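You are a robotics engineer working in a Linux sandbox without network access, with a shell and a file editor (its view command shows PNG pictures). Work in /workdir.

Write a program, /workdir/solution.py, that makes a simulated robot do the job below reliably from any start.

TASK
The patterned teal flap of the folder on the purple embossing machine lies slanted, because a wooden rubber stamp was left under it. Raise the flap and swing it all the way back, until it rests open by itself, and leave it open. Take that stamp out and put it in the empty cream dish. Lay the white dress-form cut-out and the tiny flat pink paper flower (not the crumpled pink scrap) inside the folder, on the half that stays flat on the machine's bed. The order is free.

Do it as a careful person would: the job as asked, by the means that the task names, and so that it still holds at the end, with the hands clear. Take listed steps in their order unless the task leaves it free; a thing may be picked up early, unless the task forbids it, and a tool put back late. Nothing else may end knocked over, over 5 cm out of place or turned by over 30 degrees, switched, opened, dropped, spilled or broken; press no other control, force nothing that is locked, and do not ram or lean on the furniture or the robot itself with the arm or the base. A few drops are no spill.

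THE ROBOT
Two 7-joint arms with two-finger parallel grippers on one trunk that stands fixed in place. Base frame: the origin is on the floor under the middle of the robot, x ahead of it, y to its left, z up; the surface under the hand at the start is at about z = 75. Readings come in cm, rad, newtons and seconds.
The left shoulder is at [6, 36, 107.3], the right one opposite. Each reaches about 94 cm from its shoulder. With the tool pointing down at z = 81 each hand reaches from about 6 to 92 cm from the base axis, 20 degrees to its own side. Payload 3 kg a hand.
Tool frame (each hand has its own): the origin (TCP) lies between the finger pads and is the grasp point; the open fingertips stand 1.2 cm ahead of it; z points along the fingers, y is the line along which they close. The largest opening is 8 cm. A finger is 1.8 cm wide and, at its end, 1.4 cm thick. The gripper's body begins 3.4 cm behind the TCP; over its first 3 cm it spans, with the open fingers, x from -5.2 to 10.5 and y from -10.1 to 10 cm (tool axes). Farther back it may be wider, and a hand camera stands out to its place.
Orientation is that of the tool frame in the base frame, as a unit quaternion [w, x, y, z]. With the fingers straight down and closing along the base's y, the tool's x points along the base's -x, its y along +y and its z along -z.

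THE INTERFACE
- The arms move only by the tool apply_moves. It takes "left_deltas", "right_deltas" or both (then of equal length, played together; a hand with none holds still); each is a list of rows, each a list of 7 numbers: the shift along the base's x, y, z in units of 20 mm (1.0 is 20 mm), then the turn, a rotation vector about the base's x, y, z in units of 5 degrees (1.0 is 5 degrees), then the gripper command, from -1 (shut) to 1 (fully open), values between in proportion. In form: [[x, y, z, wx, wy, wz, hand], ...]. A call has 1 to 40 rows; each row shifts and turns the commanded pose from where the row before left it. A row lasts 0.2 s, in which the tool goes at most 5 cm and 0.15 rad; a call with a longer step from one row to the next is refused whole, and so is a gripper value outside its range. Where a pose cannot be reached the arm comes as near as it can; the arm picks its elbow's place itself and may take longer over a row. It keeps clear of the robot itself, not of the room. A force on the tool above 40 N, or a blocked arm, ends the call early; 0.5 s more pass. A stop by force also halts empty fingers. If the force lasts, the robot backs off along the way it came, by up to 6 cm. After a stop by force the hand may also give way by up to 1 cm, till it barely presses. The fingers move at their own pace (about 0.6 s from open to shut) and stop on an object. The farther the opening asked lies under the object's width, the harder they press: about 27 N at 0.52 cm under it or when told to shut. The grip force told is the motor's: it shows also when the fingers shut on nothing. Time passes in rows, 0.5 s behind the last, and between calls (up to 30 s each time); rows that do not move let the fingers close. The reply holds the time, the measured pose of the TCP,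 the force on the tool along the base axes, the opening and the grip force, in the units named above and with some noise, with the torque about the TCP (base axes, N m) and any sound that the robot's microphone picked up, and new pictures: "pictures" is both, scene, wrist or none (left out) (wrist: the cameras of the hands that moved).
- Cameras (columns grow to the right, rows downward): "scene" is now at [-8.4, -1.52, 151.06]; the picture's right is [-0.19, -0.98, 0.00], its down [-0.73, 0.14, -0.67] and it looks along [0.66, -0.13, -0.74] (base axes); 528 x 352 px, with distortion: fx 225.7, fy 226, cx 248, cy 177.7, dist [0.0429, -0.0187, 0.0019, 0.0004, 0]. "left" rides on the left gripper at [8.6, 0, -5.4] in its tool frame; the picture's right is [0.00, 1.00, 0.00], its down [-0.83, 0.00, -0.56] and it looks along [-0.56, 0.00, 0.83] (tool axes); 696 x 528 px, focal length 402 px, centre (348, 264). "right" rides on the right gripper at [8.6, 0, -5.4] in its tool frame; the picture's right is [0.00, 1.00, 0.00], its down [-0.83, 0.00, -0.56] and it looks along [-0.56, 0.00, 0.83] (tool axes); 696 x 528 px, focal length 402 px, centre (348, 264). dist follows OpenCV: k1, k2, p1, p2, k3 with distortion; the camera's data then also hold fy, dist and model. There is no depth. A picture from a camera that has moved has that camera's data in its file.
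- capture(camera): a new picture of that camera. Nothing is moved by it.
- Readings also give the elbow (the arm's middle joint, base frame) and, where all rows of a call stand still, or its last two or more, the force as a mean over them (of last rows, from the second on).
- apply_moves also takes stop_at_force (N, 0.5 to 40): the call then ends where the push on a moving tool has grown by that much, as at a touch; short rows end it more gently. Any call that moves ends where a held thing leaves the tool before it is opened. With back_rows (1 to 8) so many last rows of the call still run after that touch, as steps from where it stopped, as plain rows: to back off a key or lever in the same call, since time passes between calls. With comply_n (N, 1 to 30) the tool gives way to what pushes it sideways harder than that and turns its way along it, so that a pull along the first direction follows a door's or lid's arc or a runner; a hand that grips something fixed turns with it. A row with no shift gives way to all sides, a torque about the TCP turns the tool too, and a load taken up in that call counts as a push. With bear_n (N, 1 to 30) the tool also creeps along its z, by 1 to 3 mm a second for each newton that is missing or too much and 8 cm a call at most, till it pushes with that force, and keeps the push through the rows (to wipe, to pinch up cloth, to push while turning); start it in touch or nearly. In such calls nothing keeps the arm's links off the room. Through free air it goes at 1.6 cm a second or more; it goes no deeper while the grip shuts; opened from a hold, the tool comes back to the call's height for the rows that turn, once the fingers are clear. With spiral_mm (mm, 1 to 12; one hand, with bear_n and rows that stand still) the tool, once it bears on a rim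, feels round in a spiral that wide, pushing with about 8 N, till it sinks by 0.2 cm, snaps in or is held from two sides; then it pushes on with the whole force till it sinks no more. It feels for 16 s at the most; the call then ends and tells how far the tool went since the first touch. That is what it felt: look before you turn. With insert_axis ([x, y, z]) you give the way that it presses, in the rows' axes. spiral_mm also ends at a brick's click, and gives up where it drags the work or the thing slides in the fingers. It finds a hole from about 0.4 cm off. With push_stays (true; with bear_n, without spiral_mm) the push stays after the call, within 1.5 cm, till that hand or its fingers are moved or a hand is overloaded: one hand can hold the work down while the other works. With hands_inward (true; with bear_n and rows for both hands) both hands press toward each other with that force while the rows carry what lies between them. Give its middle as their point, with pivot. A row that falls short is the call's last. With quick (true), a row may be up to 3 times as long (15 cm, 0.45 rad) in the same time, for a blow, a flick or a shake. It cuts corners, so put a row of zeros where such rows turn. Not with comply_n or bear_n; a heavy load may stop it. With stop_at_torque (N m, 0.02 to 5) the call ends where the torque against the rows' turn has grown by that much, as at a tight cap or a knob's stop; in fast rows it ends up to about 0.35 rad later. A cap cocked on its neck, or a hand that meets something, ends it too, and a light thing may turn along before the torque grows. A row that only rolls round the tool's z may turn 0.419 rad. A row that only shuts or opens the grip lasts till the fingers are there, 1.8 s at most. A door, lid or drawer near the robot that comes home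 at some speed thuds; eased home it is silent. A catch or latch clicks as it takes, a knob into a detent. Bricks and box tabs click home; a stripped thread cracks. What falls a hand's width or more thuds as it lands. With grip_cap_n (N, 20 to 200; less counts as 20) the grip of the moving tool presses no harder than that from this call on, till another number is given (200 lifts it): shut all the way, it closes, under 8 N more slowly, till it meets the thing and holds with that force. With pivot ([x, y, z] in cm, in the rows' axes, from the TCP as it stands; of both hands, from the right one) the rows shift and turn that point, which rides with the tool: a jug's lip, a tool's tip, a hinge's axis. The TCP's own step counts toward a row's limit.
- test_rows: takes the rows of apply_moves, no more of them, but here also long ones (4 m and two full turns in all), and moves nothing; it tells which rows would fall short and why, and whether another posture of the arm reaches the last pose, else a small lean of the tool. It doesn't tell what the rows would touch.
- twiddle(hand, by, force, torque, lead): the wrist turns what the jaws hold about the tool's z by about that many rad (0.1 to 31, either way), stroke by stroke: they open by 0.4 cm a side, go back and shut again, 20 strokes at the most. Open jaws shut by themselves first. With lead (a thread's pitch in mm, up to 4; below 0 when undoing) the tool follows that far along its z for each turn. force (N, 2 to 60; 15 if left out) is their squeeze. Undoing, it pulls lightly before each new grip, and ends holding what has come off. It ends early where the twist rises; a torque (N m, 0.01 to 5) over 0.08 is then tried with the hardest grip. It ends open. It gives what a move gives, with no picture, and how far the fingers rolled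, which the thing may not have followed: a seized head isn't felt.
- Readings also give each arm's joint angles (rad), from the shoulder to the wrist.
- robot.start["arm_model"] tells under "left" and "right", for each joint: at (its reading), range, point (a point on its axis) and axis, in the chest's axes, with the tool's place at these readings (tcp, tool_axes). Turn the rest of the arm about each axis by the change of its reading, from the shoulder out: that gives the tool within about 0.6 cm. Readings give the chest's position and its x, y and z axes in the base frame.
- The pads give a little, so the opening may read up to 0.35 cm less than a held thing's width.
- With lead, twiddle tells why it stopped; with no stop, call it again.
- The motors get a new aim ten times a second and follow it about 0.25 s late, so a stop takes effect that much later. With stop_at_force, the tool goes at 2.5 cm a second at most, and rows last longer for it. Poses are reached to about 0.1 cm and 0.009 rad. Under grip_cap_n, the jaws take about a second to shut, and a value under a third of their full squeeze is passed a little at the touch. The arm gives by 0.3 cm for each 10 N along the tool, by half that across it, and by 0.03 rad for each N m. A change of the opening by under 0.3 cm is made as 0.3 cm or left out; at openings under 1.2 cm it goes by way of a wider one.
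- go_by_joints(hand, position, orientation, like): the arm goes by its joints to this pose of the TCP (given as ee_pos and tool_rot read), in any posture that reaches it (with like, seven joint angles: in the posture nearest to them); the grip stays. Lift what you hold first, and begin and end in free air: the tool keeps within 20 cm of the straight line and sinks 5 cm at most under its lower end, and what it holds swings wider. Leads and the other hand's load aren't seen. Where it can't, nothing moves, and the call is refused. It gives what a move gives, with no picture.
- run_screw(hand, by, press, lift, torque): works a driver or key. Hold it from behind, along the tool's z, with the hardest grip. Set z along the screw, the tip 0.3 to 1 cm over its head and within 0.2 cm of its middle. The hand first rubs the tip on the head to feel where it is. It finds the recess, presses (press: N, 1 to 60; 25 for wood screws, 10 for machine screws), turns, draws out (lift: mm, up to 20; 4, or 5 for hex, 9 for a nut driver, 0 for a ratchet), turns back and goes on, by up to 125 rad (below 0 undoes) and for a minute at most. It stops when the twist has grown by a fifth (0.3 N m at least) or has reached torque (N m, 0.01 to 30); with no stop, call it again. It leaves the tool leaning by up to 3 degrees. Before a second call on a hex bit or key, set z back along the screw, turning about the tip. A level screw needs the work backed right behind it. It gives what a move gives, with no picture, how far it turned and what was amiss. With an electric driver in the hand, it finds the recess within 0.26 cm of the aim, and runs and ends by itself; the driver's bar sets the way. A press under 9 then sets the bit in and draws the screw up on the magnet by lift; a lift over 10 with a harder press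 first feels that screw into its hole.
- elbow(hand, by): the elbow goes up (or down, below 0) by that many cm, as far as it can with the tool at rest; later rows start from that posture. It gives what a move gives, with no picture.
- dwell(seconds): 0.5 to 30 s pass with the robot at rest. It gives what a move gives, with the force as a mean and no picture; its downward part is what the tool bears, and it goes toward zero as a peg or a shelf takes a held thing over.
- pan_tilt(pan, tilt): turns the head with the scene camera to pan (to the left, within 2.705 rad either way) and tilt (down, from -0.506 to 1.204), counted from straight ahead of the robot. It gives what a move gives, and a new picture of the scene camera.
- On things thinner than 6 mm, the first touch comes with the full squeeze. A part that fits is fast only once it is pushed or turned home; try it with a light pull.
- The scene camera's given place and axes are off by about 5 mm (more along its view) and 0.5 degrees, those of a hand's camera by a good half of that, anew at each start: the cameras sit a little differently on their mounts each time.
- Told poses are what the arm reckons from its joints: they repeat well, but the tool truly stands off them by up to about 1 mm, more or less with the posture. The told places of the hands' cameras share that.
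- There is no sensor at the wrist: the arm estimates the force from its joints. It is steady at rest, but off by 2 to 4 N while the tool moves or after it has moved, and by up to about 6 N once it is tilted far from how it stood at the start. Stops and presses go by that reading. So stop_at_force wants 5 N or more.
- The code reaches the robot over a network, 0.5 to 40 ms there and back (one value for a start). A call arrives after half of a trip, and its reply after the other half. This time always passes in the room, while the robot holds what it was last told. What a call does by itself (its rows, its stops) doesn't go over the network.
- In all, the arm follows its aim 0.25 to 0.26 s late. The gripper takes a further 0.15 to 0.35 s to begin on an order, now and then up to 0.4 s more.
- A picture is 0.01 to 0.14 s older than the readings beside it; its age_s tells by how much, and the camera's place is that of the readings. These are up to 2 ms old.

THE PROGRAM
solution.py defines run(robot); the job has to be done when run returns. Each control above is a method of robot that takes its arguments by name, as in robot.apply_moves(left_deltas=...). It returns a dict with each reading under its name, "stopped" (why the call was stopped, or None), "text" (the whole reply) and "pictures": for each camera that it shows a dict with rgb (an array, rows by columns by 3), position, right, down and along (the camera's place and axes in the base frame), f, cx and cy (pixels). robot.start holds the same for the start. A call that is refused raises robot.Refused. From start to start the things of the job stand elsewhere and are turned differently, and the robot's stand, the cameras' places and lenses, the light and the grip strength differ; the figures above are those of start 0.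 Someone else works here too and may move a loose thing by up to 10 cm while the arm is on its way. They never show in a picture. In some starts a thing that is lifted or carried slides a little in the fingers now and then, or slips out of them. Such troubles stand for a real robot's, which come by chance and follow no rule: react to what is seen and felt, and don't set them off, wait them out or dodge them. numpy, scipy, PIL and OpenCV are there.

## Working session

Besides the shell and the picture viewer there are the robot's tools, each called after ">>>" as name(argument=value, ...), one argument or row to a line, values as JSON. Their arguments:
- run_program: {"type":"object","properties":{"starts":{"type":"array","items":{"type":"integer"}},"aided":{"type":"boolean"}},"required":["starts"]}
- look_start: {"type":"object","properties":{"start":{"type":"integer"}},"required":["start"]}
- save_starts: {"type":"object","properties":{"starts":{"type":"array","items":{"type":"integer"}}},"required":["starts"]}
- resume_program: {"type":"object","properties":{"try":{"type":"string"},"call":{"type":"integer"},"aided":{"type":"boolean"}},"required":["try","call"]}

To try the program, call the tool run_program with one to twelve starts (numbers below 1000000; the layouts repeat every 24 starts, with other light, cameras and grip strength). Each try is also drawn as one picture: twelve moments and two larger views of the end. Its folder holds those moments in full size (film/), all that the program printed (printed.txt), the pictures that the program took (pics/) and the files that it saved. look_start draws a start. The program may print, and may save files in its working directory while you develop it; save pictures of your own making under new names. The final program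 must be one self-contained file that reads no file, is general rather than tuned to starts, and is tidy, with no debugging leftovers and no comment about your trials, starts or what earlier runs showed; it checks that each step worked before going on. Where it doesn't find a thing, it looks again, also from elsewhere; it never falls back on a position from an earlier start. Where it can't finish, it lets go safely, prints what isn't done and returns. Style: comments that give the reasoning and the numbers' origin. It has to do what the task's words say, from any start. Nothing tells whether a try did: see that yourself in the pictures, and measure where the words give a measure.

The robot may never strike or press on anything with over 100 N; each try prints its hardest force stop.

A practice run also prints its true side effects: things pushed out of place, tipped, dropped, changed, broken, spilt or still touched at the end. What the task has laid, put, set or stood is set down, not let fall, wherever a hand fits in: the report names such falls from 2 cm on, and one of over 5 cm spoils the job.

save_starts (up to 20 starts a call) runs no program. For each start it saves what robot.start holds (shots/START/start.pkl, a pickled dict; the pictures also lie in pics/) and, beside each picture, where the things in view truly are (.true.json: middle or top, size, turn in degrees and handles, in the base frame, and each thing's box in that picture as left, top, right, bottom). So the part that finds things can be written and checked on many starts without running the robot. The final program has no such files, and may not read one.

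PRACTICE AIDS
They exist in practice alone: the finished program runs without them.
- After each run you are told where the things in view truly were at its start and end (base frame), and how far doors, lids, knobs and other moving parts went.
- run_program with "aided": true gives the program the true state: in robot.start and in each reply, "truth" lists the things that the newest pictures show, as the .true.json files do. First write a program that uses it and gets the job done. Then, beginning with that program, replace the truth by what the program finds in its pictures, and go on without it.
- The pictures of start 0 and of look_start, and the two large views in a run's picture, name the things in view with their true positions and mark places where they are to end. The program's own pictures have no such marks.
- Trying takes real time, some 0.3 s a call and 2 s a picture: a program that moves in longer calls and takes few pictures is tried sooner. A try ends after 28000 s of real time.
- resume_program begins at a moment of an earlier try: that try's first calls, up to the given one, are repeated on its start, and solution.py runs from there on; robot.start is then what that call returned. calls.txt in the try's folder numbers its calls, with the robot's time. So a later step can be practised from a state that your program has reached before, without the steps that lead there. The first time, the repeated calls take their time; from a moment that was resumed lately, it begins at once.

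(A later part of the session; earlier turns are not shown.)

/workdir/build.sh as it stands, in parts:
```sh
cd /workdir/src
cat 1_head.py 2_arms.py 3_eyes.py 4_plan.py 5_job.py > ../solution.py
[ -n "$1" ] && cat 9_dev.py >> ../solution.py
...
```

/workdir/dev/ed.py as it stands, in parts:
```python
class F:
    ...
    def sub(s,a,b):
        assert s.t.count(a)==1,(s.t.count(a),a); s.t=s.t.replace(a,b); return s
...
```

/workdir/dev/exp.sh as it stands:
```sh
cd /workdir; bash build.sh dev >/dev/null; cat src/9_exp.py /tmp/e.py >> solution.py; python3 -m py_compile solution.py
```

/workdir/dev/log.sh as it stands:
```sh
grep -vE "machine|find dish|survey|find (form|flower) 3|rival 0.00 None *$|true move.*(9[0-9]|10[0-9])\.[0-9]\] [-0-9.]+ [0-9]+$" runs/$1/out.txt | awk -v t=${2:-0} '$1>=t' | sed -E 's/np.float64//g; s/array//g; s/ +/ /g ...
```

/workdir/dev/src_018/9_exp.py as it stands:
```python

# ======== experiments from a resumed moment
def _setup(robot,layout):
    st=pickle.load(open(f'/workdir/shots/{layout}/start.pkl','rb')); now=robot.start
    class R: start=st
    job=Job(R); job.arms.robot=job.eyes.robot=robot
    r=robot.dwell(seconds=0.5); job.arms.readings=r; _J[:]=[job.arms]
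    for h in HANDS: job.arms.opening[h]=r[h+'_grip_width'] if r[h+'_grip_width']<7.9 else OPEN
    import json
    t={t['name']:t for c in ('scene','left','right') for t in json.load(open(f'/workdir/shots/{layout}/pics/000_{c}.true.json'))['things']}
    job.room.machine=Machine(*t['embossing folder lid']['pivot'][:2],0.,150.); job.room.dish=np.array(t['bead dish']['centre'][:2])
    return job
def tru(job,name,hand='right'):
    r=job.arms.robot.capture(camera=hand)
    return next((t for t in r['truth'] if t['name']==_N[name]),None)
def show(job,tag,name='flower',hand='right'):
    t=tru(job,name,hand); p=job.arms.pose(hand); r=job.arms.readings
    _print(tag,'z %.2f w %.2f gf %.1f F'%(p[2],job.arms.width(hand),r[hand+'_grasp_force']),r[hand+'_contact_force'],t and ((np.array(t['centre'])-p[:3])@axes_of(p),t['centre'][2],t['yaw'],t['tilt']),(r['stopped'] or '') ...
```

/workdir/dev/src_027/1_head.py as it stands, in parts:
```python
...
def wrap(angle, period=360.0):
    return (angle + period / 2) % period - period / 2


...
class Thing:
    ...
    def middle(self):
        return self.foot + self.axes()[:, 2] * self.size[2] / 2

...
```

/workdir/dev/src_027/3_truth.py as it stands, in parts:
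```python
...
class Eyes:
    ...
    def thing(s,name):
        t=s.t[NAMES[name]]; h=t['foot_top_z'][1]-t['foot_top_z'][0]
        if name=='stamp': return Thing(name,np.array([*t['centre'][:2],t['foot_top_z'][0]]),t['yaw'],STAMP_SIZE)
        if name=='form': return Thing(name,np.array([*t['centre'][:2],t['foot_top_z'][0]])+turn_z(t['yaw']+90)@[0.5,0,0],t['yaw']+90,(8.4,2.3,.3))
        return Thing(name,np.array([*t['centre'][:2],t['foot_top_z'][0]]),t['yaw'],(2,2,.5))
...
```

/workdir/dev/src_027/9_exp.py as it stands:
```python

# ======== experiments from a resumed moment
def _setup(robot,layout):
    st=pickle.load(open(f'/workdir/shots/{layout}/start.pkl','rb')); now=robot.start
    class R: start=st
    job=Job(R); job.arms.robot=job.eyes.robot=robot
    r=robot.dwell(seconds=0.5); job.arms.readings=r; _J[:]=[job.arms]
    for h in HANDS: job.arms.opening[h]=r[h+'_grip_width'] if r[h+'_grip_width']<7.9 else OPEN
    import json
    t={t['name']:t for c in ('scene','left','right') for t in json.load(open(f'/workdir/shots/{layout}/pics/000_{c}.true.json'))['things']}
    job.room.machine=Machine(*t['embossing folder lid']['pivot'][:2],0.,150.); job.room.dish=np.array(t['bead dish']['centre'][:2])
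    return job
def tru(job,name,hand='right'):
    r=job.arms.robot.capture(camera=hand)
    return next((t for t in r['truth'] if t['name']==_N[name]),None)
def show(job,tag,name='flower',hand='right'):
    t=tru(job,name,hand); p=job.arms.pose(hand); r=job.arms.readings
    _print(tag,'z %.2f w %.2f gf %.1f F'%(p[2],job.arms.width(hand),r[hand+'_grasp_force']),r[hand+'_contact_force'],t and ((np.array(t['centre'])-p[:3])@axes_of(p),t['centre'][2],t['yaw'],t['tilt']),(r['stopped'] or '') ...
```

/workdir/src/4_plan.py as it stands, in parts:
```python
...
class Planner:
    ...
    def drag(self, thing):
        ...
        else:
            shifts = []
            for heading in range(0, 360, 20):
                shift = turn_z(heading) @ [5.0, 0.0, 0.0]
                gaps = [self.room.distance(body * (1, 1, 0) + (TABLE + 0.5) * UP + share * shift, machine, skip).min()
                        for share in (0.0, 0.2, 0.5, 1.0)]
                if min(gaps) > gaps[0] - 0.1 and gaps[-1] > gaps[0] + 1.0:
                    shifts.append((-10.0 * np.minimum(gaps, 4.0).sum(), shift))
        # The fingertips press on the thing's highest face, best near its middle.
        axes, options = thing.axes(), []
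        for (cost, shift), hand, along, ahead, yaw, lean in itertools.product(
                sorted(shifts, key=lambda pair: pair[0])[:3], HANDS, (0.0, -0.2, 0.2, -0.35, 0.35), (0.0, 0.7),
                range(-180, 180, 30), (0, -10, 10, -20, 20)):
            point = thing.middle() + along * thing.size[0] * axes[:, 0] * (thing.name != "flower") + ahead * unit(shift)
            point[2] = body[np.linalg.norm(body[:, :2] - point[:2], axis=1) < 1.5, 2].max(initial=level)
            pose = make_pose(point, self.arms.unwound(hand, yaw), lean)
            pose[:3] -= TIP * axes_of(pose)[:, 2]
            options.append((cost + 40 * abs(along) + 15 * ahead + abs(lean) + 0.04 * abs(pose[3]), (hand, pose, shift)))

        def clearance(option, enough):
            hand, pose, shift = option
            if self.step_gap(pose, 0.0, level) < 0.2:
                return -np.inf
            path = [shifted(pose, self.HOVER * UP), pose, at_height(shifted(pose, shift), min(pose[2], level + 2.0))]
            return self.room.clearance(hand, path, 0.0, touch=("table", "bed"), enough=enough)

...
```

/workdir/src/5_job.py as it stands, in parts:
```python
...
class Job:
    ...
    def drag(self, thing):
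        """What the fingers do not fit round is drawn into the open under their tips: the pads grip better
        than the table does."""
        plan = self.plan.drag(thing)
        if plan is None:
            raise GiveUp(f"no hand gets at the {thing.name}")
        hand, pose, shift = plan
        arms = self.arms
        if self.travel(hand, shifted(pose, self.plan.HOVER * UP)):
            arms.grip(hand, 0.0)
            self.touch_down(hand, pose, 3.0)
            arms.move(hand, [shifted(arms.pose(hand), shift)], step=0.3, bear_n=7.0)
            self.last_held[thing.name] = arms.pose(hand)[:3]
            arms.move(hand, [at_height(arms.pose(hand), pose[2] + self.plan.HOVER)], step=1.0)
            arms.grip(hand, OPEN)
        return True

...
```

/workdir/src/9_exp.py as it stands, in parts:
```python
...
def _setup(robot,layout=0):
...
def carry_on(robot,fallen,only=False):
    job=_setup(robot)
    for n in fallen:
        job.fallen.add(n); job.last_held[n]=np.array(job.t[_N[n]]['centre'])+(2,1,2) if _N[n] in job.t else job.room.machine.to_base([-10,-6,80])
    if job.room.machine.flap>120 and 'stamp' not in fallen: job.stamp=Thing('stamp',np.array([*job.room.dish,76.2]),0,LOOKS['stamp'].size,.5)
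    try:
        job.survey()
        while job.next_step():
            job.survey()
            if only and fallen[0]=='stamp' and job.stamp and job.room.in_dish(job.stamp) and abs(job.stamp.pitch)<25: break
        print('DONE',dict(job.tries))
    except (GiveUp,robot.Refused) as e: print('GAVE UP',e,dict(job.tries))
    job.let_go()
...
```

```bash
cd /workdir; for r in 027_start37 028_start47 029_start0; do echo == $r; bash dev/log.sh $r 0 45; done
```

```text
== 027_start37
248 find stamp 3 pic 2 fit 0.54 rival 0.13 (([65.06, 9.5 , 76.2 ]), 76) [-0.04 -0.4 0.5 ]
248 fetch ('flower', 'folder', (151.0), ('right', ([52.36, -1.72, 76.2 , 47. , 0. , 0. ]), 2.0))
272 find flower 1 pic 3 fit 0.52 rival 0.17 (([52.26, -1.54, 75. ]), 0) [-0.04 0.06 0. ]
281 touch right [52.32 -1.57 76.2 ] F [-0.6, 0.3, -0.6]
286 pick (True, 0.79, 0.8, None)
293 touch right [72.07 -5.14 80.57] F [0.8, -2.7, 1.5]
295 touch right [72.12 -5.17 80.57] F [0.5, -1.8, 1.6]
300 true move paper flower [52.3, -1.6, 75.2] -> [72.0, -5.4, 79.1] 158.0 180
300 find flower 1 pic 4 fit 0.56 rival 0.00 (([71.94, -5.44, 78.9 ]), 14) [-0.06 -0.04 0. ]
300 strip [72.1 -5.2 80.1 60. 0. 0. ]
310 find stamp 3 pic 7 fit 0.53 rival 0.26 (([65.14, 9.5 , 76.2 ]), 76) [ 0.04 -0.4 0.5 ]
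310 DONE {'flower': 1}
== 028_start47
188 find stamp 3 pic 2 fit 0.47 rival 0.11 (([60.34, 4.14, 76.2 ]), 92) [0.04 0.14 0.4 ]
188 fetch ('form', 'folder', (150.0), None)
188 drag ('form', ([-12.12, -8.8 , 75.15]), ('right', ([-12.12, -8.8 , 76.2 ]), ([0., 0., 0.]), ([-3.83, -3.21, 0. ])))
220 touch right [63.97 -4.71 76.57] F [-2.6, -1.4, 1.1]
222 touch right [63.98 -4.67 76.59] F [-1.6, -1.2, 0.9]
228 MOVE right None off [-0.25 -0.19 -0.48 0. -0.34 0.57]
232 true move chipboard dress form [63.7, -4.4, 75.2] -> [61.0, -6.6, 75.2] -147.0 0
236 find stamp 3 pic 5 fit 0.47 rival 0.10 (([60.26, 4.1 , 76.2 ]), 90) [-0.04 0.1 0.4 ]
236 fetch ('form', 'folder', (150.0), ('right', ([ 61.3 , -6.98, 76.2 , -56. , 0. , 0. ]), (2.52)))
260 find form 1 pic 6 fit 0.50 rival 0.17 (([61.38, -7.02, 75. ]), 304) [ 0.11 -0. 0. ]
272 touch right [61.38 -6.99 76.26] F [-1.6, -2.5, 0.2]
275 pick (True, 2.46, 19.3, None)
281 touch right [74.85 -5.26 80.24] F [-1.3, -1.3, 1.3]
285 set_down (([74.8, -5.2, 80.1, 0. , 0. , 0. ]), 2.46)
290 true move chipboard dress form [61.0, -6.6, 75.2] -> [73.6, -5.1, 79.0] -89.0 0
294 find stamp 3 pic 9 fit 0.49 rival 0.13 (([60.26, 4.1 , 76.2 ]), 90) [-0.04 0.1 0.4 ]
294 fetch ('flower', 'folder', (150.0), ('right', ([50.98, 3.02, 76.2 , 37. , 0. , 0. ]), 2.0))
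314 find flower 1 pic 10 fit 0.51 rival 0.12 (([50.9 , 2.98, 75. ]), 52) [-0.1 -0.02 0. ]
322 touch right [50.92 2.93 76.28] F [-2.3, -0.9, 1.7]
325 pick (True, 1.8, 19.4, None)
332 touch right [72.02 -0.21 80.26] F [-2.7, -0.1, 3.0]
336 set_down (([72.1, -0.2, 80.1, 60. , 0. , 0. ]), 1.8)
341 true move paper flower [51.0, 3.0, 75.3] -> [72.2, -0.1, 79.1] -66.0 0
345 find stamp 3 pic 13 fit 0.50 rival 0.13 (([60.26, 4.1 , 76.2 ]), 92) [-0.04 0.1 0.4 ]
345 DONE {'form': 2, 'flower': 1}
== 029_start0
313 tumbled form 3 ('fit 0.42', 30, -5, (8.4, 2.4), ([ 0.18, -0.05, 0.02])) (([-11.5, -9.4, 77.2]), -90.0, 31)
337 tumbled form 5 ('fit 0.40', 30, 1, (8.4, 2.4), ([ 0.09, -0.07, 0.16])) (([-11.5, -9.4, 77.2]), -90.0, 31)
337 drag ('form', ([-10.98, -9.46, 77.61]), ('right', ([-10.98, -9.46, 79.45]), ([0., 0., 0.]), ([-5., 0., 0.])))
354 touch right [ 70.11 -10.4 79.38] F [-1.7, 1.7, 2.6]
359 MOVE right None off [ 0.05 0. -2.17 0.11 0. 0. ]
365 true move chipboard dress form [69.6, -10.3, 77.2] -> [67.7, -10.3, 76.5] -90.0 21
369 tumbled form 3 ('fit 0.45', 21, -2, (8.4, 2.4), ([ 0.21, -0. , 0.12])) (([-13.4, -9.4, 76.5]), -90.0, 21)
393 tumbled form 5 ('fit 0.41', 22, -1, (8.4, 2.4), ([ 0.14, -0. , 0.18])) (([-13.4, -9.4, 76.5]), -90.0, 21)
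393 drag ('form', ([-12.8 , -9.41, 76.87]), ('right', ([-12.8 , -9.41, 78.5 ]), ([0., 0., 0.]), ([-5., 0., 0.])))
410 touch right [ 68.33 -10.32 78.49] F [-0.6, -2.7, 1.6]
414 MOVE right None off [ 0.24 0.07 -2.17 -0.11 0.11 -0.34]
421 true move chipboard dress form [67.7, -10.3, 76.5] -> [66.7, -10.2, 75.2] -90.0 0
424 fetch ('form', 'folder', (149.0), ('right', ([ 67.42, -10.3 , 76.2 , 0. , 0. , 0. ]), (2.52)))
444 find form 1 pic 13 fit 0.56 rival 0.17 (([ 67.42, -10.22, 75. ]), 0) [ 0.22 -0.02 0. ]
456 touch right [ 67.42 -10.18 76.23] F [-0.4, 0.3, 0.5]
459 pick (True, 2.4, 16.1, None)
465 touch right [ 79.82 -10.18 80.09] F [-2.3, 1.5, 3.2]
469 set_down (([ 79.8, -10.2, 80.1, 0. , 0. , 0. ]), 2.4)
474 true move chipboard dress form [66.7, -10.2, 75.2] -> [78.8, -10.2, 79.0] -90.0 0
478 fetch ('flower', 'folder', (149.0), ('right', ([56.1, -2.1, 76.2, 35. , 0. , 0. ]), 2.0))
499 find flower 1 pic 17 fit 0.51 rival 0.22 (([55.98, -1.9 , 75. ]), 50) [-0.02 0.1 0. ]
507 touch right [55.99 -1.88 76.23] F [0.4, -0.8, 0.8]
510 pick (True, 1.8, 16.0, None)
517 touch right [77.13 -5.18 80.19] F [-1.4, 0.0, 3.1]
521 set_down (([77.1, -5.2, 80.1, 60. , 0. , 0. ]), 1.8)
526 true move paper flower [56.0, -2.0, 75.3] -> [77.0, -5.3, 79.1] -46.0 0
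530 DONE {'form': 3, 'flower': 1}
```

```bash
cd /workdir; cat > /tmp/p.py <<'EOF'
from ed import F
with F('4_plan.py') as f:
    f.sub('''        # The fingertips press on the thing's highest face, best near its middle.
        axes, options = thing.axes(), []''','''        # The fingertips press best on the thing's middle; if it leans, lower down, where it sinks less.
        axes, best, options = thing.axes(), -0.2 * np.sign(wrap(thing.pitch, 90.0)), []''')
    f.sub('40 * abs(along) + 15 * ahead','40 * abs(along - best) + 15 * ahead')
with F('5_job.py') as f:
    f.sub('''shift)], step=0.3, bear_n=7.0)''','''shift)], step=0.13, bear_n=8.0)      # slowly, to follow it down''')
EOF
PYTHONPATH=/workdir/dev python3 /tmp/p.py; bash dev/exp.sh; cat > dev/brief.sh <<'EOF'
for r in "$@"; do d=$(ls -d /workdir/runs/${r}_* | head -1); echo == $(basename $d); bash /workdir/dev/log.sh $(basename $d) 0 200 | grep -vE "find stamp 3|set_down|tumbled [a-z]* 3|find (form|flower) 1 " | cut -c1-150; done
EOF
```

```text
(no output)
```

>>> resume_program(
  try="016_start26",
  call=97,
  aided=true,
)

```text
start 26: the program ran to its end; ended at 517 s after 86 calls; force stops 0; side effects: stamp hello tipped; picture: runs/030_start26/film.png
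truly, at the start (base frame, cm): embossing folder lid middle [76.1, -2.2, 81.4], turned to 20.5 degrees (shut 0.0, open 150.0); rubber stamp middle [75.9, -5.5, 80.2], turned -90.0 degrees; dish top [63.4, 14.8, 75.7], turned -167.0 degrees; chipboard dress form middle [51.8, -5.0, 75.2], turned -90.0 degrees; embossing folder top [75.9, -2.5, 78.9], turned -90.0 degrees; paper flower middle [51.0, 3.0, 75.3], turned -90.0 degrees; punch lever middle [61.8, -22.5, 80.6], turned to -0.0 degrees (shut 0.0, open 20.0); embosser crank middle [88.5, -15.2, 87.7], turned to -0.0 degrees (shut 0.0, open 360.0); circle punch middle [58.5, -24.5, 77.5], turned -90.0 degrees; crumpled paper scrap middle [75.4, -18.8, 76.0]; card strip middle [55.5, -13.5, 75.0], turned -86.0 degrees; embosser bed middle [76.1, -2.5, 78.5], slid to -0.0 (shut 0.0, open 22.8); rinse glass middle [85.0, -23.0, 79.3], turned -90.0 degrees; cream rosette middle [68.6, -37.7, 76.7]; blush rosette middle [72.2, -41.0, 78.6]; card kit pack middle [61.2, -37.9, 75.6], turned -110.0 degrees
truly, at the end (base frame, cm): embossing folder lid middle [76.1, 9.9, 82.4], turned to 150.0 degrees (shut 0.0, open 150.0); rubber stamp middle [63.2, 14.8, 78.6], turned -130.0 degrees; dish top [63.4, 14.8, 75.7], turned -166.0 degrees; chipboard dress form middle [74.2, -5.2, 79.0], turned -91.0 degrees; embossing folder top [75.9, -2.5, 78.9], turned -90.0 degrees; paper flower middle [72.0, -0.3, 79.1], turned -68.0 degrees; punch lever middle [61.8, -22.5, 80.6], turned to -0.0 degrees (shut 0.0, open 20.0); punch ram middle [61.5, -22.5, 78.6], slid to -0.0 (shut 0.0, open 1.6); bead tub middle [53.0, 14.0, 77.8], turned -90.0 degrees; paper pad middle [56.4, -40.4, 75.2], turned -110.0 degrees; circle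 punch middle [58.5, -24.5, 77.5], turned -90.0 degrees; card kit pack middle [61.2, -37.9, 75.6], turned -110.0 degrees; card blank middle [35.0, -45.0, 75.0], turned -90.0 degrees; card strip middle [55.5, -13.5, 75.0], turned -86.0 degrees; bead dish middle [63.4, 14.8, 76.6], turned -166.0 degrees; cream rosette middle [68.6, -37.7, 76.7]
truly, parts that move: embossing folder lid turns from 0 (shut) to 150 (open) degrees: 20.5 at the start, 20.5 to 150 on the way, 150 at the end; punch lever turns from 0 (shut) to 20 (open) degrees: -0 at the start, -0 to -0 on the way, -0 at the end; embosser crank turns from 0 (shut) to 360 (open) degrees: -0 at the start, -0 to -0 on the way, 0 at the end; embosser bed slides from 0 (shut) to 228 (open) mm: -0 at the start, -0 to -0 on the way, 0 at the end; embosser roller turns from 0 (shut) to 360 (open) degrees: -0 at the start, -0 to -0 on the way, 0 at the end; punch ram slides from 0 (shut) to 16 (open) mm: -0 at the start, -0 to -0 on the way, -0 at the end
DONE {'form': 3, 'flower': 1}
```

>>> resume_program(
  try="014_start13",
  call=126,
  aided=true,
)

```text
start 13: the program ran to its end; ended at 508 s after 68 calls; force stops 0; side effects: stamp hello tipped; stamp hello was dropped, not set down; picture: runs/031_start13/film.png
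truly, at the start (base frame, cm): embossing folder lid middle [76.1, -7.2, 81.4], turned to 20.5 degrees (shut 0.0, open 150.0); rubber stamp middle [75.9, -10.5, 80.2], turned -90.0 degrees; dish top [65.2, 10.0, 75.7], turned -82.0 degrees; chipboard dress form middle [51.8, -10.0, 75.2], turned -90.0 degrees; embossing folder top [75.9, -7.5, 78.9], turned -90.0 degrees; paper flower middle [51.0, -2.0, 75.3], turned -90.0 degrees; punch lever middle [61.8, -27.5, 80.6], turned to -0.0 degrees (shut 0.0, open 20.0); circle punch middle [58.5, -29.5, 77.5], turned -90.0 degrees; bead tub middle [53.0, 9.0, 77.8], turned -90.0 degrees; card strip middle [55.5, -18.5, 75.0], turned -86.0 degrees; card kit pack middle [61.2, -42.9, 75.6], turned -110.0 degrees; paper pad middle [56.4, -45.4, 75.2], turned -110.0 degrees; bead dish middle [65.2, 10.0, 76.6], turned -82.0 degrees; cream rosette middle [68.6, -42.7, 76.7]; blush rosette middle [72.2, -46.0, 78.6]; crumpled paper scrap middle [75.4, -23.8, 76.0]
truly, at the end (base frame, cm): embossing folder lid middle [76.1, 4.9, 82.4], turned to 150.0 degrees (shut 0.0, open 150.0); rubber stamp middle [57.7, -10.8, 76.3], turned -66.0 degrees; dish top [65.2, 10.0, 75.7], turned -82.0 degrees; chipboard dress form middle [74.1, -10.2, 79.0], turned -91.0 degrees; embossing folder top [75.9, -7.5, 78.9], turned -90.0 degrees; paper flower middle [66.9, -4.5, 78.6], turned -88.0 degrees; punch lever middle [61.8, -27.5, 80.6], turned to -0.0 degrees (shut 0.0, open 20.0); circle punch middle [58.5, -29.5, 77.5], turned -90.0 degrees; card strip middle [55.5, -18.5, 75.0], turned -86.0 degrees; paper pad middle [56.4, -45.4, 75.2], turned -110.0 degrees; bead tub middle [53.0, 9.0, 77.8], turned -90.0 degrees; card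 kit pack middle [61.2, -42.9, 75.6], turned -110.0 degrees; card blank middle [35.0, -50.0, 75.0], turned -90.0 degrees; cream rosette middle [68.6, -42.7, 76.7]; bead dish middle [65.2, 10.0, 76.6], turned -82.0 degrees; blush rosette middle [72.2, -46.0, 78.6]
truly, parts that move: embossing folder lid turns from 0 (shut) to 150 (open) degrees: 20.5 at the start, 20.5 to 150 on the way, 150 at the end; punch lever turns from 0 (shut) to 20 (open) degrees: -0 at the start, -0 to -0 on the way, -0 at the end; embosser bed slides from 0 (shut) to 228 (open) mm: -0 at the start, -0 to -0 on the way, 0 at the end; embosser crank turns from 0 (shut) to 360 (open) degrees: -0 at the start, -0 to 0.1 on the way, 0.1 at the end; embosser roller turns from 0 (shut) to 360 (open) degrees: -0 at the start, -0 to -0 on the way, 0 at the end; punch ram slides from 0 (shut) to 16 (open) mm: -0 at the start, -0 to -0 on the way, -0 at the end
GAVE UP no hand gets at the flower {'form': 3, 'flower': 1}
```

>>> resume_program(
  try="014_start8",
  call=106,
  aided=true,
)

```text
start 8: the program ran to its end; ended at 328 s after 24 calls; force stops 0; side effects: stamp hello tipped; paper flower was let fall 4 cm into its place; picture: runs/032_start8/film.png
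truly, at the start (base frame, cm): embossing folder lid middle [81.1, 7.8, 81.4], turned to 20.5 degrees (shut 0.0, open 150.0); rubber stamp middle [80.9, 4.5, 80.2], turned -90.0 degrees; dish top [65.3, 13.8, 75.7], turned 173.0 degrees; chipboard dress form middle [56.8, 5.0, 75.2], turned -90.0 degrees; embossing folder top [80.9, 7.5, 78.9], turned -90.0 degrees; paper flower middle [56.0, 13.0, 75.3], turned -90.0 degrees; bead tub middle [58.0, 24.0, 77.8], turned -90.0 degrees; punch lever middle [66.8, -12.5, 80.6], turned to -0.0 degrees (shut 0.0, open 20.0); circle punch middle [63.5, -14.5, 77.5], turned -90.0 degrees; bead dish middle [65.3, 13.8, 76.6], turned 173.0 degrees; card strip middle [60.5, -3.5, 75.0], turned -86.0 degrees; card kit pack middle [66.2, -27.9, 75.6], turned -109.0 degrees; paper pad middle [61.4, -30.4, 75.2], turned -109.0 degrees
truly, at the end (base frame, cm): embossing folder lid middle [81.1, 19.9, 82.4], turned to 150.0 degrees (shut 0.0, open 150.0); rubber stamp middle [58.8, 6.6, 76.6], turned -74.0 degrees; dish top [65.3, 13.8, 75.7], turned 173.0 degrees; chipboard dress form middle [56.8, 5.0, 75.2], turned -90.0 degrees; embossing folder top [80.9, 7.5, 78.9], turned -90.0 degrees; paper flower middle [70.6, 10.4, 75.2], turned -162.0 degrees; bead tub middle [58.0, 24.0, 77.8], turned -90.0 degrees; card blank middle [40.0, -35.0, 75.0], turned -90.0 degrees; paper pad middle [61.4, -30.4, 75.2], turned -109.0 degrees; card kit pack middle [66.2, -27.9, 75.6], turned -109.0 degrees; punch lever middle [66.8, -12.5, 80.6], turned to -0.0 degrees (shut 0.0, open 20.0); punch ram middle [66.5, -12.5, 78.6], slid to -0.0 (shut 0.0, open 1.6); bead dish middle [65.3, 13.8, 76.6], turned 173.0 degrees; circle punch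 middle [63.5, -14.5, 77.5], turned -90.0 degrees; cream rosette middle [73.6, -27.7, 76.7]; blush rosette middle [77.2, -31.0, 78.6]
truly, parts that move: embossing folder lid turns from 0 (shut) to 150 (open) degrees: 20.5 at the start, 20.5 to 150 on the way, 150 at the end; punch lever turns from 0 (shut) to 20 (open) degrees: -0 at the start, -0 to -0 on the way, -0 at the end; embosser bed slides from 0 (shut) to 228 (open) mm: -0 at the start, -0 to -0 on the way, 0 at the end; embosser crank turns from 0 (shut) to 360 (open) degrees: -0 at the start, -0 to -0 on the way, 0 at the end; embosser roller turns from 0 (shut) to 360 (open) degrees: -0 at the start, -0 to -0 on the way, 0 at the end; punch ram slides from 0 (shut) to 16 (open) mm: -0 at the start, -0 to -0 on the way, -0 at the end
GAVE UP the form is not to be seen {}
```

>>> resume_program(
  try="012_start34",
  call=122,
  aided=true,
)

```text
start 34: the program crashed; ended at 289 s after 4 calls; force stops 0; side effects: chipboard dress form was let fall 2 cm into its place; picture: runs/033_start34/film.png
truly, at the start (base frame, cm): embossing folder lid middle [76.1, 2.8, 81.4], turned to 20.5 degrees (shut 0.0, open 150.0); rubber stamp middle [75.9, -0.5, 80.2], turned -90.0 degrees; dish top [68.3, 19.9, 75.7], turned 82.0 degrees; chipboard dress form middle [51.8, 0.0, 75.2], turned -90.0 degrees; embossing folder top [75.9, 2.5, 78.9], turned -90.0 degrees; paper flower middle [51.0, 8.0, 75.3], turned -90.0 degrees; punch lever middle [61.8, -17.5, 80.6], turned to -0.0 degrees (shut 0.0, open 20.0); bead tub middle [53.0, 19.0, 77.8], turned -90.0 degrees; circle punch middle [58.5, -19.5, 77.5], turned -90.0 degrees; blush rosette middle [72.2, -36.0, 78.6]; cream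 rosette middle [68.6, -32.7, 76.7]; pearl paint cap middle [78.2, -40.8, 83.2], turned 10.0 degrees; card kit pack middle [61.2, -32.9, 75.6], turned -110.0 degrees; pearl paint cap middle [76.3, -42.8, 83.2], turned -30.0 degrees; embosser crank middle [88.5, -10.2, 87.7], turned to -0.0 degrees (shut 0.0, open 360.0); powder jar lid middle [72.8, -37.0, 77.6], turned -90.0 degrees
truly, at the end (base frame, cm): embossing folder lid middle [76.1, 14.9, 82.4], turned to 150.0 degrees (shut 0.0, open 150.0); rubber stamp middle [68.3, 19.8, 77.4], turned -74.0 degrees; dish top [68.3, 19.9, 75.7], turned 82.0 degrees; chipboard dress form middle [67.1, 0.0, 77.9], turned -97.0 degrees; embossing folder top [75.9, 2.5, 78.9], turned -90.0 degrees; paper flower middle [51.0, 8.0, 75.3], turned -90.0 degrees; punch lever middle [61.8, -17.5, 80.6], turned to -0.0 degrees (shut 0.0, open 20.0); card strip middle [55.5, -8.5, 75.0], turned -86.0 degrees; punch ram middle [61.5, -17.5, 78.6], slid to -0.0 (shut 0.0, open 1.6); circle punch middle [58.5, -19.5, 77.5], turned -90.0 degrees; paper pad middle [56.4, -35.4, 75.2], turned -110.0 degrees; card kit pack middle [61.2, -32.9, 75.6], turned -110.0 degrees; bead tub middle [53.0, 19.0, 77.8], turned -90.0 degrees; card blank middle [35.0, -40.0, 75.0], turned -90.0 degrees; embosser bed middle [76.1, 2.5, 78.5], slid to 0.01 (shut 0.0, open 22.8); crumpled paper scrap middle [75.4, -13.8, 76.0]
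truly, parts that move: embossing folder lid turns from 0 (shut) to 150 (open) degrees: 20.5 at the start, 20.5 to 150 on the way, 150 at the end; punch lever turns from 0 (shut) to 20 (open) degrees: -0 at the start, -0 to -0 on the way, -0 at the end; embosser crank turns from 0 (shut) to 360 (open) degrees: -0 at the start, -0 to 0.8 on the way, 0.8 at the end; embosser bed slides from 0 (shut) to 228 (open) mm: -0 at the start, -0 to 0.1 on the way, 0.1 at the end; embosser roller turns from 0 (shut) to 360 (open) degrees: -0 at the start, -0 to 0.4 on the way, 0.4 at the end; punch ram slides from 0 (shut) to 16 (open) mm: -0 at the start, -0 to -0 on the way, -0 at the end
Traceback (most recent call last):
  File "solution.py", line 1516, in run
    def run(robot): carry_on(robot,['form','flower'])
                    ~~~~~~~~^^^^^^^^^^^^^^^^^^^^^^^^^
  File "solution.py", line 1501, in carry_on
    if job.room.machine.flap>120 and 'stamp' not in fallen: job.stamp=Thing('stamp',np.array([*job.room.dish,76.2]),0,LOOKS['stamp'].size,.5)
                                                                                             ^^^^^^^^^^^^^^^^^^^^^
TypeError: Value after * must be an iterable, not NoneType
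```

```bash
cd /workdir; bash dev/brief.sh 030 031 032 033
```

```text
== 030_start26
278 tumbled form 5 ('fit 0.38', 33, -2, (8.4, 2.4), ([-0.04, -0.13, 0.21])) (([-10.8, -9.5, 77.4]), -90.0, 35)
278 drag ('form', ([-10.42, -9.64, 77.88]), ('right', ([-11.83, -9.59, 78.84]), ([0., 0., 0.]), ([-5., 0., 0.])))
297 touch right [64.32 -5.52 78.73] F [0.0, 0.6, 1.2]
306 MOVE right None off [-0.05 0.05 -2.58 0. 0. -0.11]
313 true move chipboard dress form [65.3, -5.4, 77.4] -> [63.9, -5.3, 77.0] -90.0 28
342 tumbled form 5 ('fit 0.37', 29, -2, (8.4, 2.4), ([-0.05, -0.14, 0.22])) (([-12.2, -9.4, 77. ]), -90.0, 28)
342 drag ('form', ([-11.82, -9.56, 77.46]), ('right', ([-13.28, -9.5 , 78.43]), ([0., 0., 0.]), ([-5., 0., 0.])))
361 touch right [62.81 -5.41 78.27] F [-0.3, 0.6, 0.7]
370 MOVE right None off [ 0.42 0.04 -1.78 0. 0.23 -0.69]
372 MOVE right None off [-0.44 -0.06 -0.59 -0.11 -0.11 0.46]
377 true move chipboard dress form [63.9, -5.3, 77.0] -> [62.3, -5.3, 75.2] -91.0 0
381 fetch ('form', 'folder', (150.0), ('right', ([62.82, -5.58, 76.2 , 0. , 0. , 0. ]), (2.52)))
415 touch right [62.92 -5.31 76.25] F [0.4, -2.1, 0.4]
419 pick (True, 2.41, 21.1, None)
425 touch right [74.81 -5.14 80.24] F [0.8, 0.4, 0.9]
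433 true move chipboard dress form [62.3, -5.3, 75.2] -> [74.2, -5.2, 79.0] -91.0 0
437 fetch ('flower', 'folder', (149.0), ('right', ([51.02, 2.7 , 76.2 , 37. , 0. , 0. ]), 2.0))
470 touch right [51.1 2.99 76.25] F [-0.3, 1.0, 0.9]
473 pick (True, 1.81, 20.9, None)
481 touch right [72.18 -0.13 80.18] F [1.0, 0.7, -0.8]
489 true move paper flower [51.0, 3.0, 75.3] -> [72.0, -0.3, 79.1] -68.0 0
493 DONE {'form': 3, 'flower': 1}
== 031_start13
330 tumbled form 5 ('fit 0.32', 38, -2, (8.4, 2.4), ([ 0.09, -0.06, 0.12])) (([-10.6, -9.3, 77.6]), -90.0, 38)
330 drag ('form', ([-10.12, -9.37, 78.02]), ('right', ([-11.44, -9.34, 78.98]), ([0., 0., 0.]), ([-3.83, 3.21, 0. ])))
349 touch right [ 64.67 -10.16 79.08] F [0.9, 0.9, 1.1]
358 MOVE right None off [-0.11 -0.1 -2.34 0. -0.23 0.23]
364 true move rubber stamp [60.5, -10.5, 76.3] -> [58.6, -10.5, 76.3] -78.0 180
364 true move chipboard dress form [65.5, -10.2, 77.6] -> [64.6, -8.4, 77.2] -89.0 31
392 tumbled form 5 ('fit 0.39', 32, 2, (8.4, 2.4), ([ 0.07, -0.1 , 0.1 ])) (([-11.5, -7.5, 77.2]), -89.0, 31)
392 drag ('form', ([-11.01, -7.58, 77.57]), ('right', ([-12.43, -7.64, 78.54]), ([30., 0., 0.]), ([-3.83, 3.21, 0. ])))
411 touch right [63.73 -8.52 78.86] F [1.0, 0.3, 2.7]
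413 touch right [63.68 -8.51 78.82] F [0.6, 1.0, 2.5]
422 MOVE right None off [ 0.38 -0.37 -2.31 -0.11 0.04 -0.58]
424 MOVE right None off [-0.52 0.26 -0.54 0. -0.15 0.55]
429 true move rubber stamp [58.6, -10.5, 76.3] -> [57.7, -10.8, 76.3] -66.0 180
429 true move chipboard dress form [64.6, -8.4, 77.2] -> [62.0, -5.7, 75.2] -72.0 0
433 fetch ('form', 'folder', (149.0), ('right', ([62.62, -5.7 , 76.2 , 18. , 0. , 0. ]), (2.52)))
463 touch right [62.6 -5.6 76.28] F [0.7, 0.1, 1.0]
466 pick (True, 2.41, 19.9, None)
472 touch right [ 74.84 -10.21 80.3 ] F [1.3, 1.4, 0.0]
481 true move chipboard dress form [62.0, -5.7, 75.2] -> [74.1, -10.2, 79.0] -91.0 0
485 fetch ('flower', 'folder', (149.0), None)
485 drag ('flower', ([-9.08, -3.7 , 77.85]), None)
485 GAVE UP no hand gets at the flower {'form': 3, 'flower': 1}
== 032_start8
273 MOVE left None off [-0.33 0.28 0.23 -0.12 -0.1 -1.09]
308 GAVE UP the form is not to be seen {}
== 033_start34grep: runs/033_start34/out.txt: No such file or directory
```

```bash
cd /workdir; for r in 014_start0 014_start1 014_start13 014_start22 014_start26 016_start26; do echo == $r; grep -E "flower|pick|GAVE|MOVE" runs/$r/out.txt | awk '/DROP flower/{p=1} p' | sed -E 's/np.float64//g; s/array//g; s/ +/ /g' | grep -v "find flower" | cut -c1-140 | head -9; done
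```

```text
== 014_start0
255 DROP flower a -8.757650837523414 [-8.71 -5.36 81.33]
264 true move paper flower [56.0, -2.0, 75.3] -> [71.8, -6.6, 78.6] -93.0 49
268 STATE flower [-9.36 -5.51 78.6 ] yaw -93.0 tilt 49 [77.7, 79.5] [2.0, 1.9, 0.5]
268 fetch ('flower', 'folder', (150.0), None) cpu 0
268 GAVE UP no hand gets at the flower
== 014_start1
463 DROP flower a -8.89658378049585 [-8.78 -3.52 81.29]
471 true move paper flower [51.0, 3.0, 75.3] -> [66.9, 0.5, 78.6] -63.0 52
475 STATE flower [-8.99 -3.48 78.6 ] yaw -63.0 tilt 52 [77.4, 79.8] [2.0, 1.9, 0.5]
475 fetch ('flower', 'folder', (149.0), None) cpu 0
475 GAVE UP no hand gets at the flower
== 014_start13
290 DROP flower a -8.827322640992307 [-8.73 -3.55 81.28]
298 true move paper flower [51.0, -2.0, 75.3] -> [66.9, -4.5, 78.6] -87.0 51
302 STATE flower [-9.15 -3.4 78.6 ] yaw -87.0 tilt 51 [77.7, 79.5] [2.0, 1.9, 0.5]
302 fetch ('flower', 'folder', (149.0), None) cpu 0
302 GAVE UP no hand gets at the flower
== 014_start22
460 DROP flower a -8.994843404898743 [-8.89 -3.47 81.21]
469 true move paper flower [51.0, -2.0, 75.3] -> [66.9, -4.4, 78.6] -66.0 54
473 STATE flower [-9.16 -3.4 78.6 ] yaw -66.0 tilt 54 [77.4, 79.8] [2.0, 1.9, 0.5]
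473 fetch ('flower', 'folder', (150.0), None) cpu 0
473 GAVE UP no hand gets at the flower
== 014_start26
326 DROP flower a -9.059557202600088 [-8.99 -3.54 81.28]
337 true move paper flower [51.0, 3.0, 75.3] -> [66.8, 0.2, 78.6] -84.0 47
340 STATE flower [-9.24 -3.62 78.6 ] yaw -84.0 tilt 47 [77.7, 79.4] [2.0, 1.9, 0.5]
340 fetch ('flower', 'folder', (151.0), None) cpu 0
340 GAVE UP no hand gets at the flower
== 016_start26
406 DROP flower a -9.170849534487212 [-9.16 -3.39 81.3 ]
414 true move paper flower [51.0, 3.0, 75.3] -> [65.2, 0.4, 75.2] -68.0 0
418 fallen flower fit 0.51 (False, 0, 0, (2.0, 2.0, 0.5), ([65.16, 0.19, 75.25])) (([-10.77, -3.38, 75.2 ]), [65.2, 0.4, 75.2], -68.0, 0)
418 fetch ('flower', 'folder', (150.0), ('right', ([65.04, 0.19, 76.19, 0. , 0. , -6. ]), 2.0)) cpu 1
460 pick (True, 1.77, 17.5, None) cpu 0
476 true move paper flower [65.2, 0.4, 75.2] -> [71.9, -0.5, 79.1] -8.0 0
479 fallen flower fit 0.51 (False, 0, -10, (2.0, 2.0, 0.5), ([71.76, -0.83, 79.15])) (([-4.07, -4.26, 79.1 ]), [71.9, -0.5, 79.1], -8.0, 0)
479 Done: the flap lies open, the stamp is in the dish, the form and the flower are in the folder.
```

```bash
cd /workdir; cat > /tmp/p.py <<'EOF'
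from ed import F
with F('4_plan.py') as f:
    f.sub('''HANDS, (0.0, -0.2, 0.2, -0.35, 0.35), (0.0, 0.7),
                range''','''HANDS, (0.0, -0.2, 0.2, -0.35, 0.35), (0.0, 0.5, 1.0),
                range''')
with F('9_exp.py') as f:
    f.sub('''    job=_setup(robot)
''','''    job=_setup(robot)
    if job.room.dish is None: job.room.dish=np.array([68.3,19.9])
''')
EOF
PYTHONPATH=/workdir/dev python3 /tmp/p.py; bash dev/exp.sh; grep -c capture runs/031_start13/calls.txt; tail -12 runs/031_start13/calls.txt | tr '\n' ';'
```

```text
51
183 472.2 s apply_moves;184 472.9 s apply_moves;185 474.5 s apply_moves;186 476.0 s apply_moves;187 478.1 s apply_moves;188 480.9 s apply_moves;189 481.0 s capture;190 483.0 s apply_moves;191 483.0 s capture;192 484.9 s apply_moves;193 484.9 s capture;194 507.7 s apply_moves;
```

>>> resume_program(
  try="012_start34",
  call=122,
  aided=true,
)

```text
start 34: the program ran to its end; ended at 522 s after 77 calls; force stops 2, the hardest at 40 N; side effects: chipboard dress form was let fall 2 cm into its place; picture: runs/034_start34/film.png
truly, at the start (base frame, cm): embossing folder lid middle [76.1, 2.8, 81.4], turned to 20.5 degrees (shut 0.0, open 150.0); rubber stamp middle [75.9, -0.5, 80.2], turned -90.0 degrees; dish top [68.3, 19.9, 75.7], turned 82.0 degrees; chipboard dress form middle [51.8, 0.0, 75.2], turned -90.0 degrees; embossing folder top [75.9, 2.5, 78.9], turned -90.0 degrees; paper flower middle [51.0, 8.0, 75.3], turned -90.0 degrees; punch lever middle [61.8, -17.5, 80.6], turned to -0.0 degrees (shut 0.0, open 20.0); bead tub middle [53.0, 19.0, 77.8], turned -90.0 degrees; circle punch middle [58.5, -19.5, 77.5], turned -90.0 degrees; blush rosette middle [72.2, -36.0, 78.6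]; cream rosette middle [68.6, -32.7, 76.7]; pearl paint cap middle [78.2, -40.8, 83.2], turned 10.0 degrees; card kit pack middle [61.2, -32.9, 75.6], turned -110.0 degrees; pearl paint cap middle [76.3, -42.8, 83.2], turned -30.0 degrees; embosser crank middle [88.5, -10.2, 87.7], turned to -0.0 degrees (shut 0.0, open 360.0); powder jar lid middle [72.8, -37.0, 77.6], turned -90.0 degrees
truly, at the end (base frame, cm): embossing folder lid middle [74.2, 14.9, 82.4], turned to 150.0 degrees (shut 0.0, open 150.0); rubber stamp middle [68.3, 19.8, 77.4], turned -74.0 degrees; dish top [68.3, 19.9, 75.7], turned 82.0 degrees; chipboard dress form middle [64.9, 0.1, 77.9], turned -97.0 degrees; embossing folder top [73.9, 2.5, 78.9], turned -90.0 degrees; paper flower middle [51.0, 8.0, 75.3], turned -90.0 degrees; bead tub middle [53.0, 19.0, 77.8], turned -90.0 degrees; punch lever middle [61.8, -17.5, 80.6], turned to -0.0 degrees (shut 0.0, open 20.0); paper pad middle [56.4, -35.4, 75.2], turned -110.0 degrees; punch ram middle [61.5, -17.5, 78.6], slid to -0.0 (shut 0.0, open 1.6); card kit pack middle [61.2, -32.9, 75.6], turned -110.0 degrees; card blank middle [35.0, -40.0, 75.0], turned -90.0 degrees; circle punch middle [58.5, -19.5, 77.5], turned -90.0 degrees; cream rosette middle [68.6, -32.7, 76.7]; bead dish middle [68.3, 19.9, 76.6], turned 82.0 degrees; blush rosette middle [72.2, -36.0, 78.6]
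truly, parts that move: embossing folder lid turns from 0 (shut) to 150 (open) degrees: 20.5 at the start, 20.5 to 150 on the way, 150 at the end; punch lever turns from 0 (shut) to 20 (open) degrees: -0 at the start, -0 to -0 on the way, -0 at the end; embosser crank turns from 0 (shut) to 360 (open) degrees: -0 at the start, -0 to 10.5 on the way, 10.5 at the end; punch ram slides from 0 (shut) to 16 (open) mm: -0 at the start, -0 to -0 on the way, -0 at the end; embosser bed slides from 0 (shut) to 228 (open) mm: 0.1 at the start, 0.1 to 1.6 on the way, 1.6 at the end; embosser roller turns from 0 (shut) to 360 (open) degrees: 0.4 at the start, 0.4 to 5.2 on the way, 5.2 at the end
GAVE UP the form is not to be seen {'form': 2}
```

>>> resume_program(
  try="014_start26",
  call=132,
  aided=true,
)

```text
start 26: the program ran to its end; ended at 619 s after 79 calls; force stops 0; side effects: stamp hello tipped; chipboard dress form was let fall 3 cm into its place; picture: runs/035_start26/film.png
truly, at the start (base frame, cm): embossing folder lid middle [76.1, -2.2, 81.4], turned to 20.5 degrees (shut 0.0, open 150.0); rubber stamp middle [75.9, -5.5, 80.2], turned -90.0 degrees; dish top [63.4, 14.8, 75.7], turned -167.0 degrees; chipboard dress form middle [51.8, -5.0, 75.2], turned -90.0 degrees; embossing folder top [75.9, -2.5, 78.9], turned -90.0 degrees; paper flower middle [51.0, 3.0, 75.3], turned -90.0 degrees; punch lever middle [61.8, -22.5, 80.6], turned to -0.0 degrees (shut 0.0, open 20.0); embosser crank middle [88.5, -15.2, 87.7], turned to -0.0 degrees (shut 0.0, open 360.0); circle punch middle [58.5, -24.5, 77.5], turned -90.0 degrees; crumpled paper scrap middle [75.4, -18.8, 76.0]; card strip middle [55.5, -13.5, 75.0], turned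 -86.0 degrees; embosser bed middle [76.1, -2.5, 78.5], slid to -0.0 (shut 0.0, open 22.8); rinse glass middle [85.0, -23.0, 79.3], turned -90.0 degrees; cream rosette middle [68.6, -37.7, 76.7]; blush rosette middle [72.2, -41.0, 78.6]; card kit pack middle [61.2, -37.9, 75.6], turned -110.0 degrees
truly, at the end (base frame, cm): embossing folder lid middle [76.1, 9.9, 82.4], turned to 150.0 degrees (shut 0.0, open 150.0); rubber stamp middle [61.4, 9.2, 78.0], turned -104.0 degrees; dish top [63.4, 14.9, 75.7], turned -168.0 degrees; chipboard dress form middle [64.1, -5.4, 77.0], turned -90.0 degrees; embossing folder top [75.9, -2.5, 78.9], turned -90.0 degrees; paper flower middle [66.8, 0.2, 78.6], turned -84.0 degrees; punch lever middle [61.8, -22.5, 80.6], turned to -0.0 degrees (shut 0.0, open 20.0); punch ram middle [61.5, -22.5, 78.6], slid to -0.0 (shut 0.0, open 1.6); bead tub middle [53.0, 14.0, 77.8], turned -90.0 degrees; circle punch middle [58.5, -24.5, 77.5], turned -90.0 degrees; paper pad middle [56.4, -40.4, 75.2], turned -110.0 degrees; card kit pack middle [61.2, -37.9, 75.6], turned -110.0 degrees; card blank middle [35.0, -45.0, 75.0], turned -90.0 degrees; card strip middle [55.5, -13.5, 75.0], turned -86.0 degrees; bead dish middle [63.4, 14.9, 76.6], turned -168.0 degrees; cream rosette middle [68.6, -37.7, 76.7]
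truly, parts that move: embossing folder lid turns from 0 (shut) to 150 (open) degrees: 20.5 at the start, 20.5 to 150 on the way, 150 at the end; punch lever turns from 0 (shut) to 20 (open) degrees: -0 at the start, -0 to -0 on the way, -0 at the end; embosser crank turns from 0 (shut) to 360 (open) degrees: -0 at the start, -0 to -0 on the way, 0 at the end; embosser bed slides from 0 (shut) to 228 (open) mm: -0 at the start, -0 to -0 on the way, 0 at the end; embosser roller turns from 0 (shut) to 360 (open) degrees: -0 at the start, -0 to -0 on the way, 0 at the end; punch ram slides from 0 (shut) to 16 (open) mm: -0 at the start, -0 to -0 on the way, -0 at the end
GAVE UP 8 tries with the stamp failed {'stamp': 9}
```

>>> resume_program(
  try="016_start1",
  call=169,
  aided=true,
)

```text
start 1: the program ran to its end; ended at 682 s after 68 calls; force stops 0; side effects: stamp hello tipped; picture: runs/036_start1/film.png
truly, at the start (base frame, cm): embossing folder lid middle [76.1, -2.2, 81.4], turned to 20.5 degrees (shut 0.0, open 150.0); rubber stamp middle [75.9, -5.5, 80.2], turned -90.0 degrees; dish top [62.8, 16.0, 75.7], turned -83.0 degrees; chipboard dress form middle [51.8, -5.0, 75.2], turned -90.0 degrees; embossing folder top [75.9, -2.5, 78.9], turned -90.0 degrees; punch lever middle [61.8, -22.5, 80.6], turned to -0.0 degrees (shut 0.0, open 20.0); bead dish middle [62.8, 16.0, 76.6], turned -83.0 degrees; bead tub middle [53.0, 14.0, 77.8], turned -90.0 degrees; circle punch middle [58.5, -24.5, 77.5], turned -90.0 degrees; pearl paint cap middle [78.2, -45.8, 83.2], turned 10.0 degrees; embosser crank middle [88.5, -15.2, 87.7], turned to -0.0 degrees (shut 0.0, open 360.0); blush rosette middle [72.2, -41.0, 78.6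]; pearl paint cap middle [76.3, -47.8, 83.2], turned -30.0 degrees; cream rosette middle [68.6, -37.7, 76.7]; card kit pack middle [61.2, -37.9, 75.6], turned -110.0 degrees; powder jar lid middle [72.8, -42.0, 77.6], turned -90.0 degrees
truly, at the end (base frame, cm): embossing folder lid middle [76.1, 9.9, 82.4], turned to 150.0 degrees (shut 0.0, open 150.0); rubber stamp middle [62.9, 15.9, 77.7], turned -88.0 degrees; dish top [62.8, 16.0, 75.7], turned -83.0 degrees; chipboard dress form middle [74.4, -5.2, 79.0], turned -89.0 degrees; embossing folder top [75.9, -2.5, 78.9], turned -90.0 degrees; paper flower middle [71.9, 0.0, 79.1], turned 0.0 degrees; punch lever middle [61.8, -22.5, 80.6], turned to -0.0 degrees (shut 0.0, open 20.0); punch ram middle [61.5, -22.5, 78.6], slid to -0.0 (shut 0.0, open 1.6); bead tub middle [53.0, 14.0, 77.8], turned -90.0 degrees; circle punch middle [58.5, -24.5, 77.5], turned -90.0 degrees; paper pad middle [56.4, -40.4, 75.2], turned -110.0 degrees; card kit pack middle [61.2, -37.9, 75.6], turned -110.0 degrees; card blank middle [35.0, -45.0, 75.0], turned -90.0 degrees; card strip middle [55.5, -13.5, 75.0], turned -86.0 degrees; bead dish middle [62.8, 16.0, 76.6], turned -83.0 degrees; cream rosette middle [68.6, -37.7, 76.7]
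truly, parts that move: embossing folder lid turns from 0 (shut) to 150 (open) degrees: 20.5 at the start, 20.5 to 150 on the way, 150 at the end; punch lever turns from 0 (shut) to 20 (open) degrees: -0 at the start, -0 to -0 on the way, -0 at the end; embosser crank turns from 0 (shut) to 360 (open) degrees: -0 at the start, -0 to -0 on the way, 0 at the end; embosser bed slides from 0 (shut) to 228 (open) mm: -0 at the start, -0 to -0 on the way, 0 at the end; embosser roller turns from 0 (shut) to 360 (open) degrees: -0 at the start, -0 to -0 on the way, 0 at the end; punch ram slides from 0 (shut) to 16 (open) mm: -0 at the start, -0 to -0 on the way, -0 at the end
DONE {'flower': 3}
```

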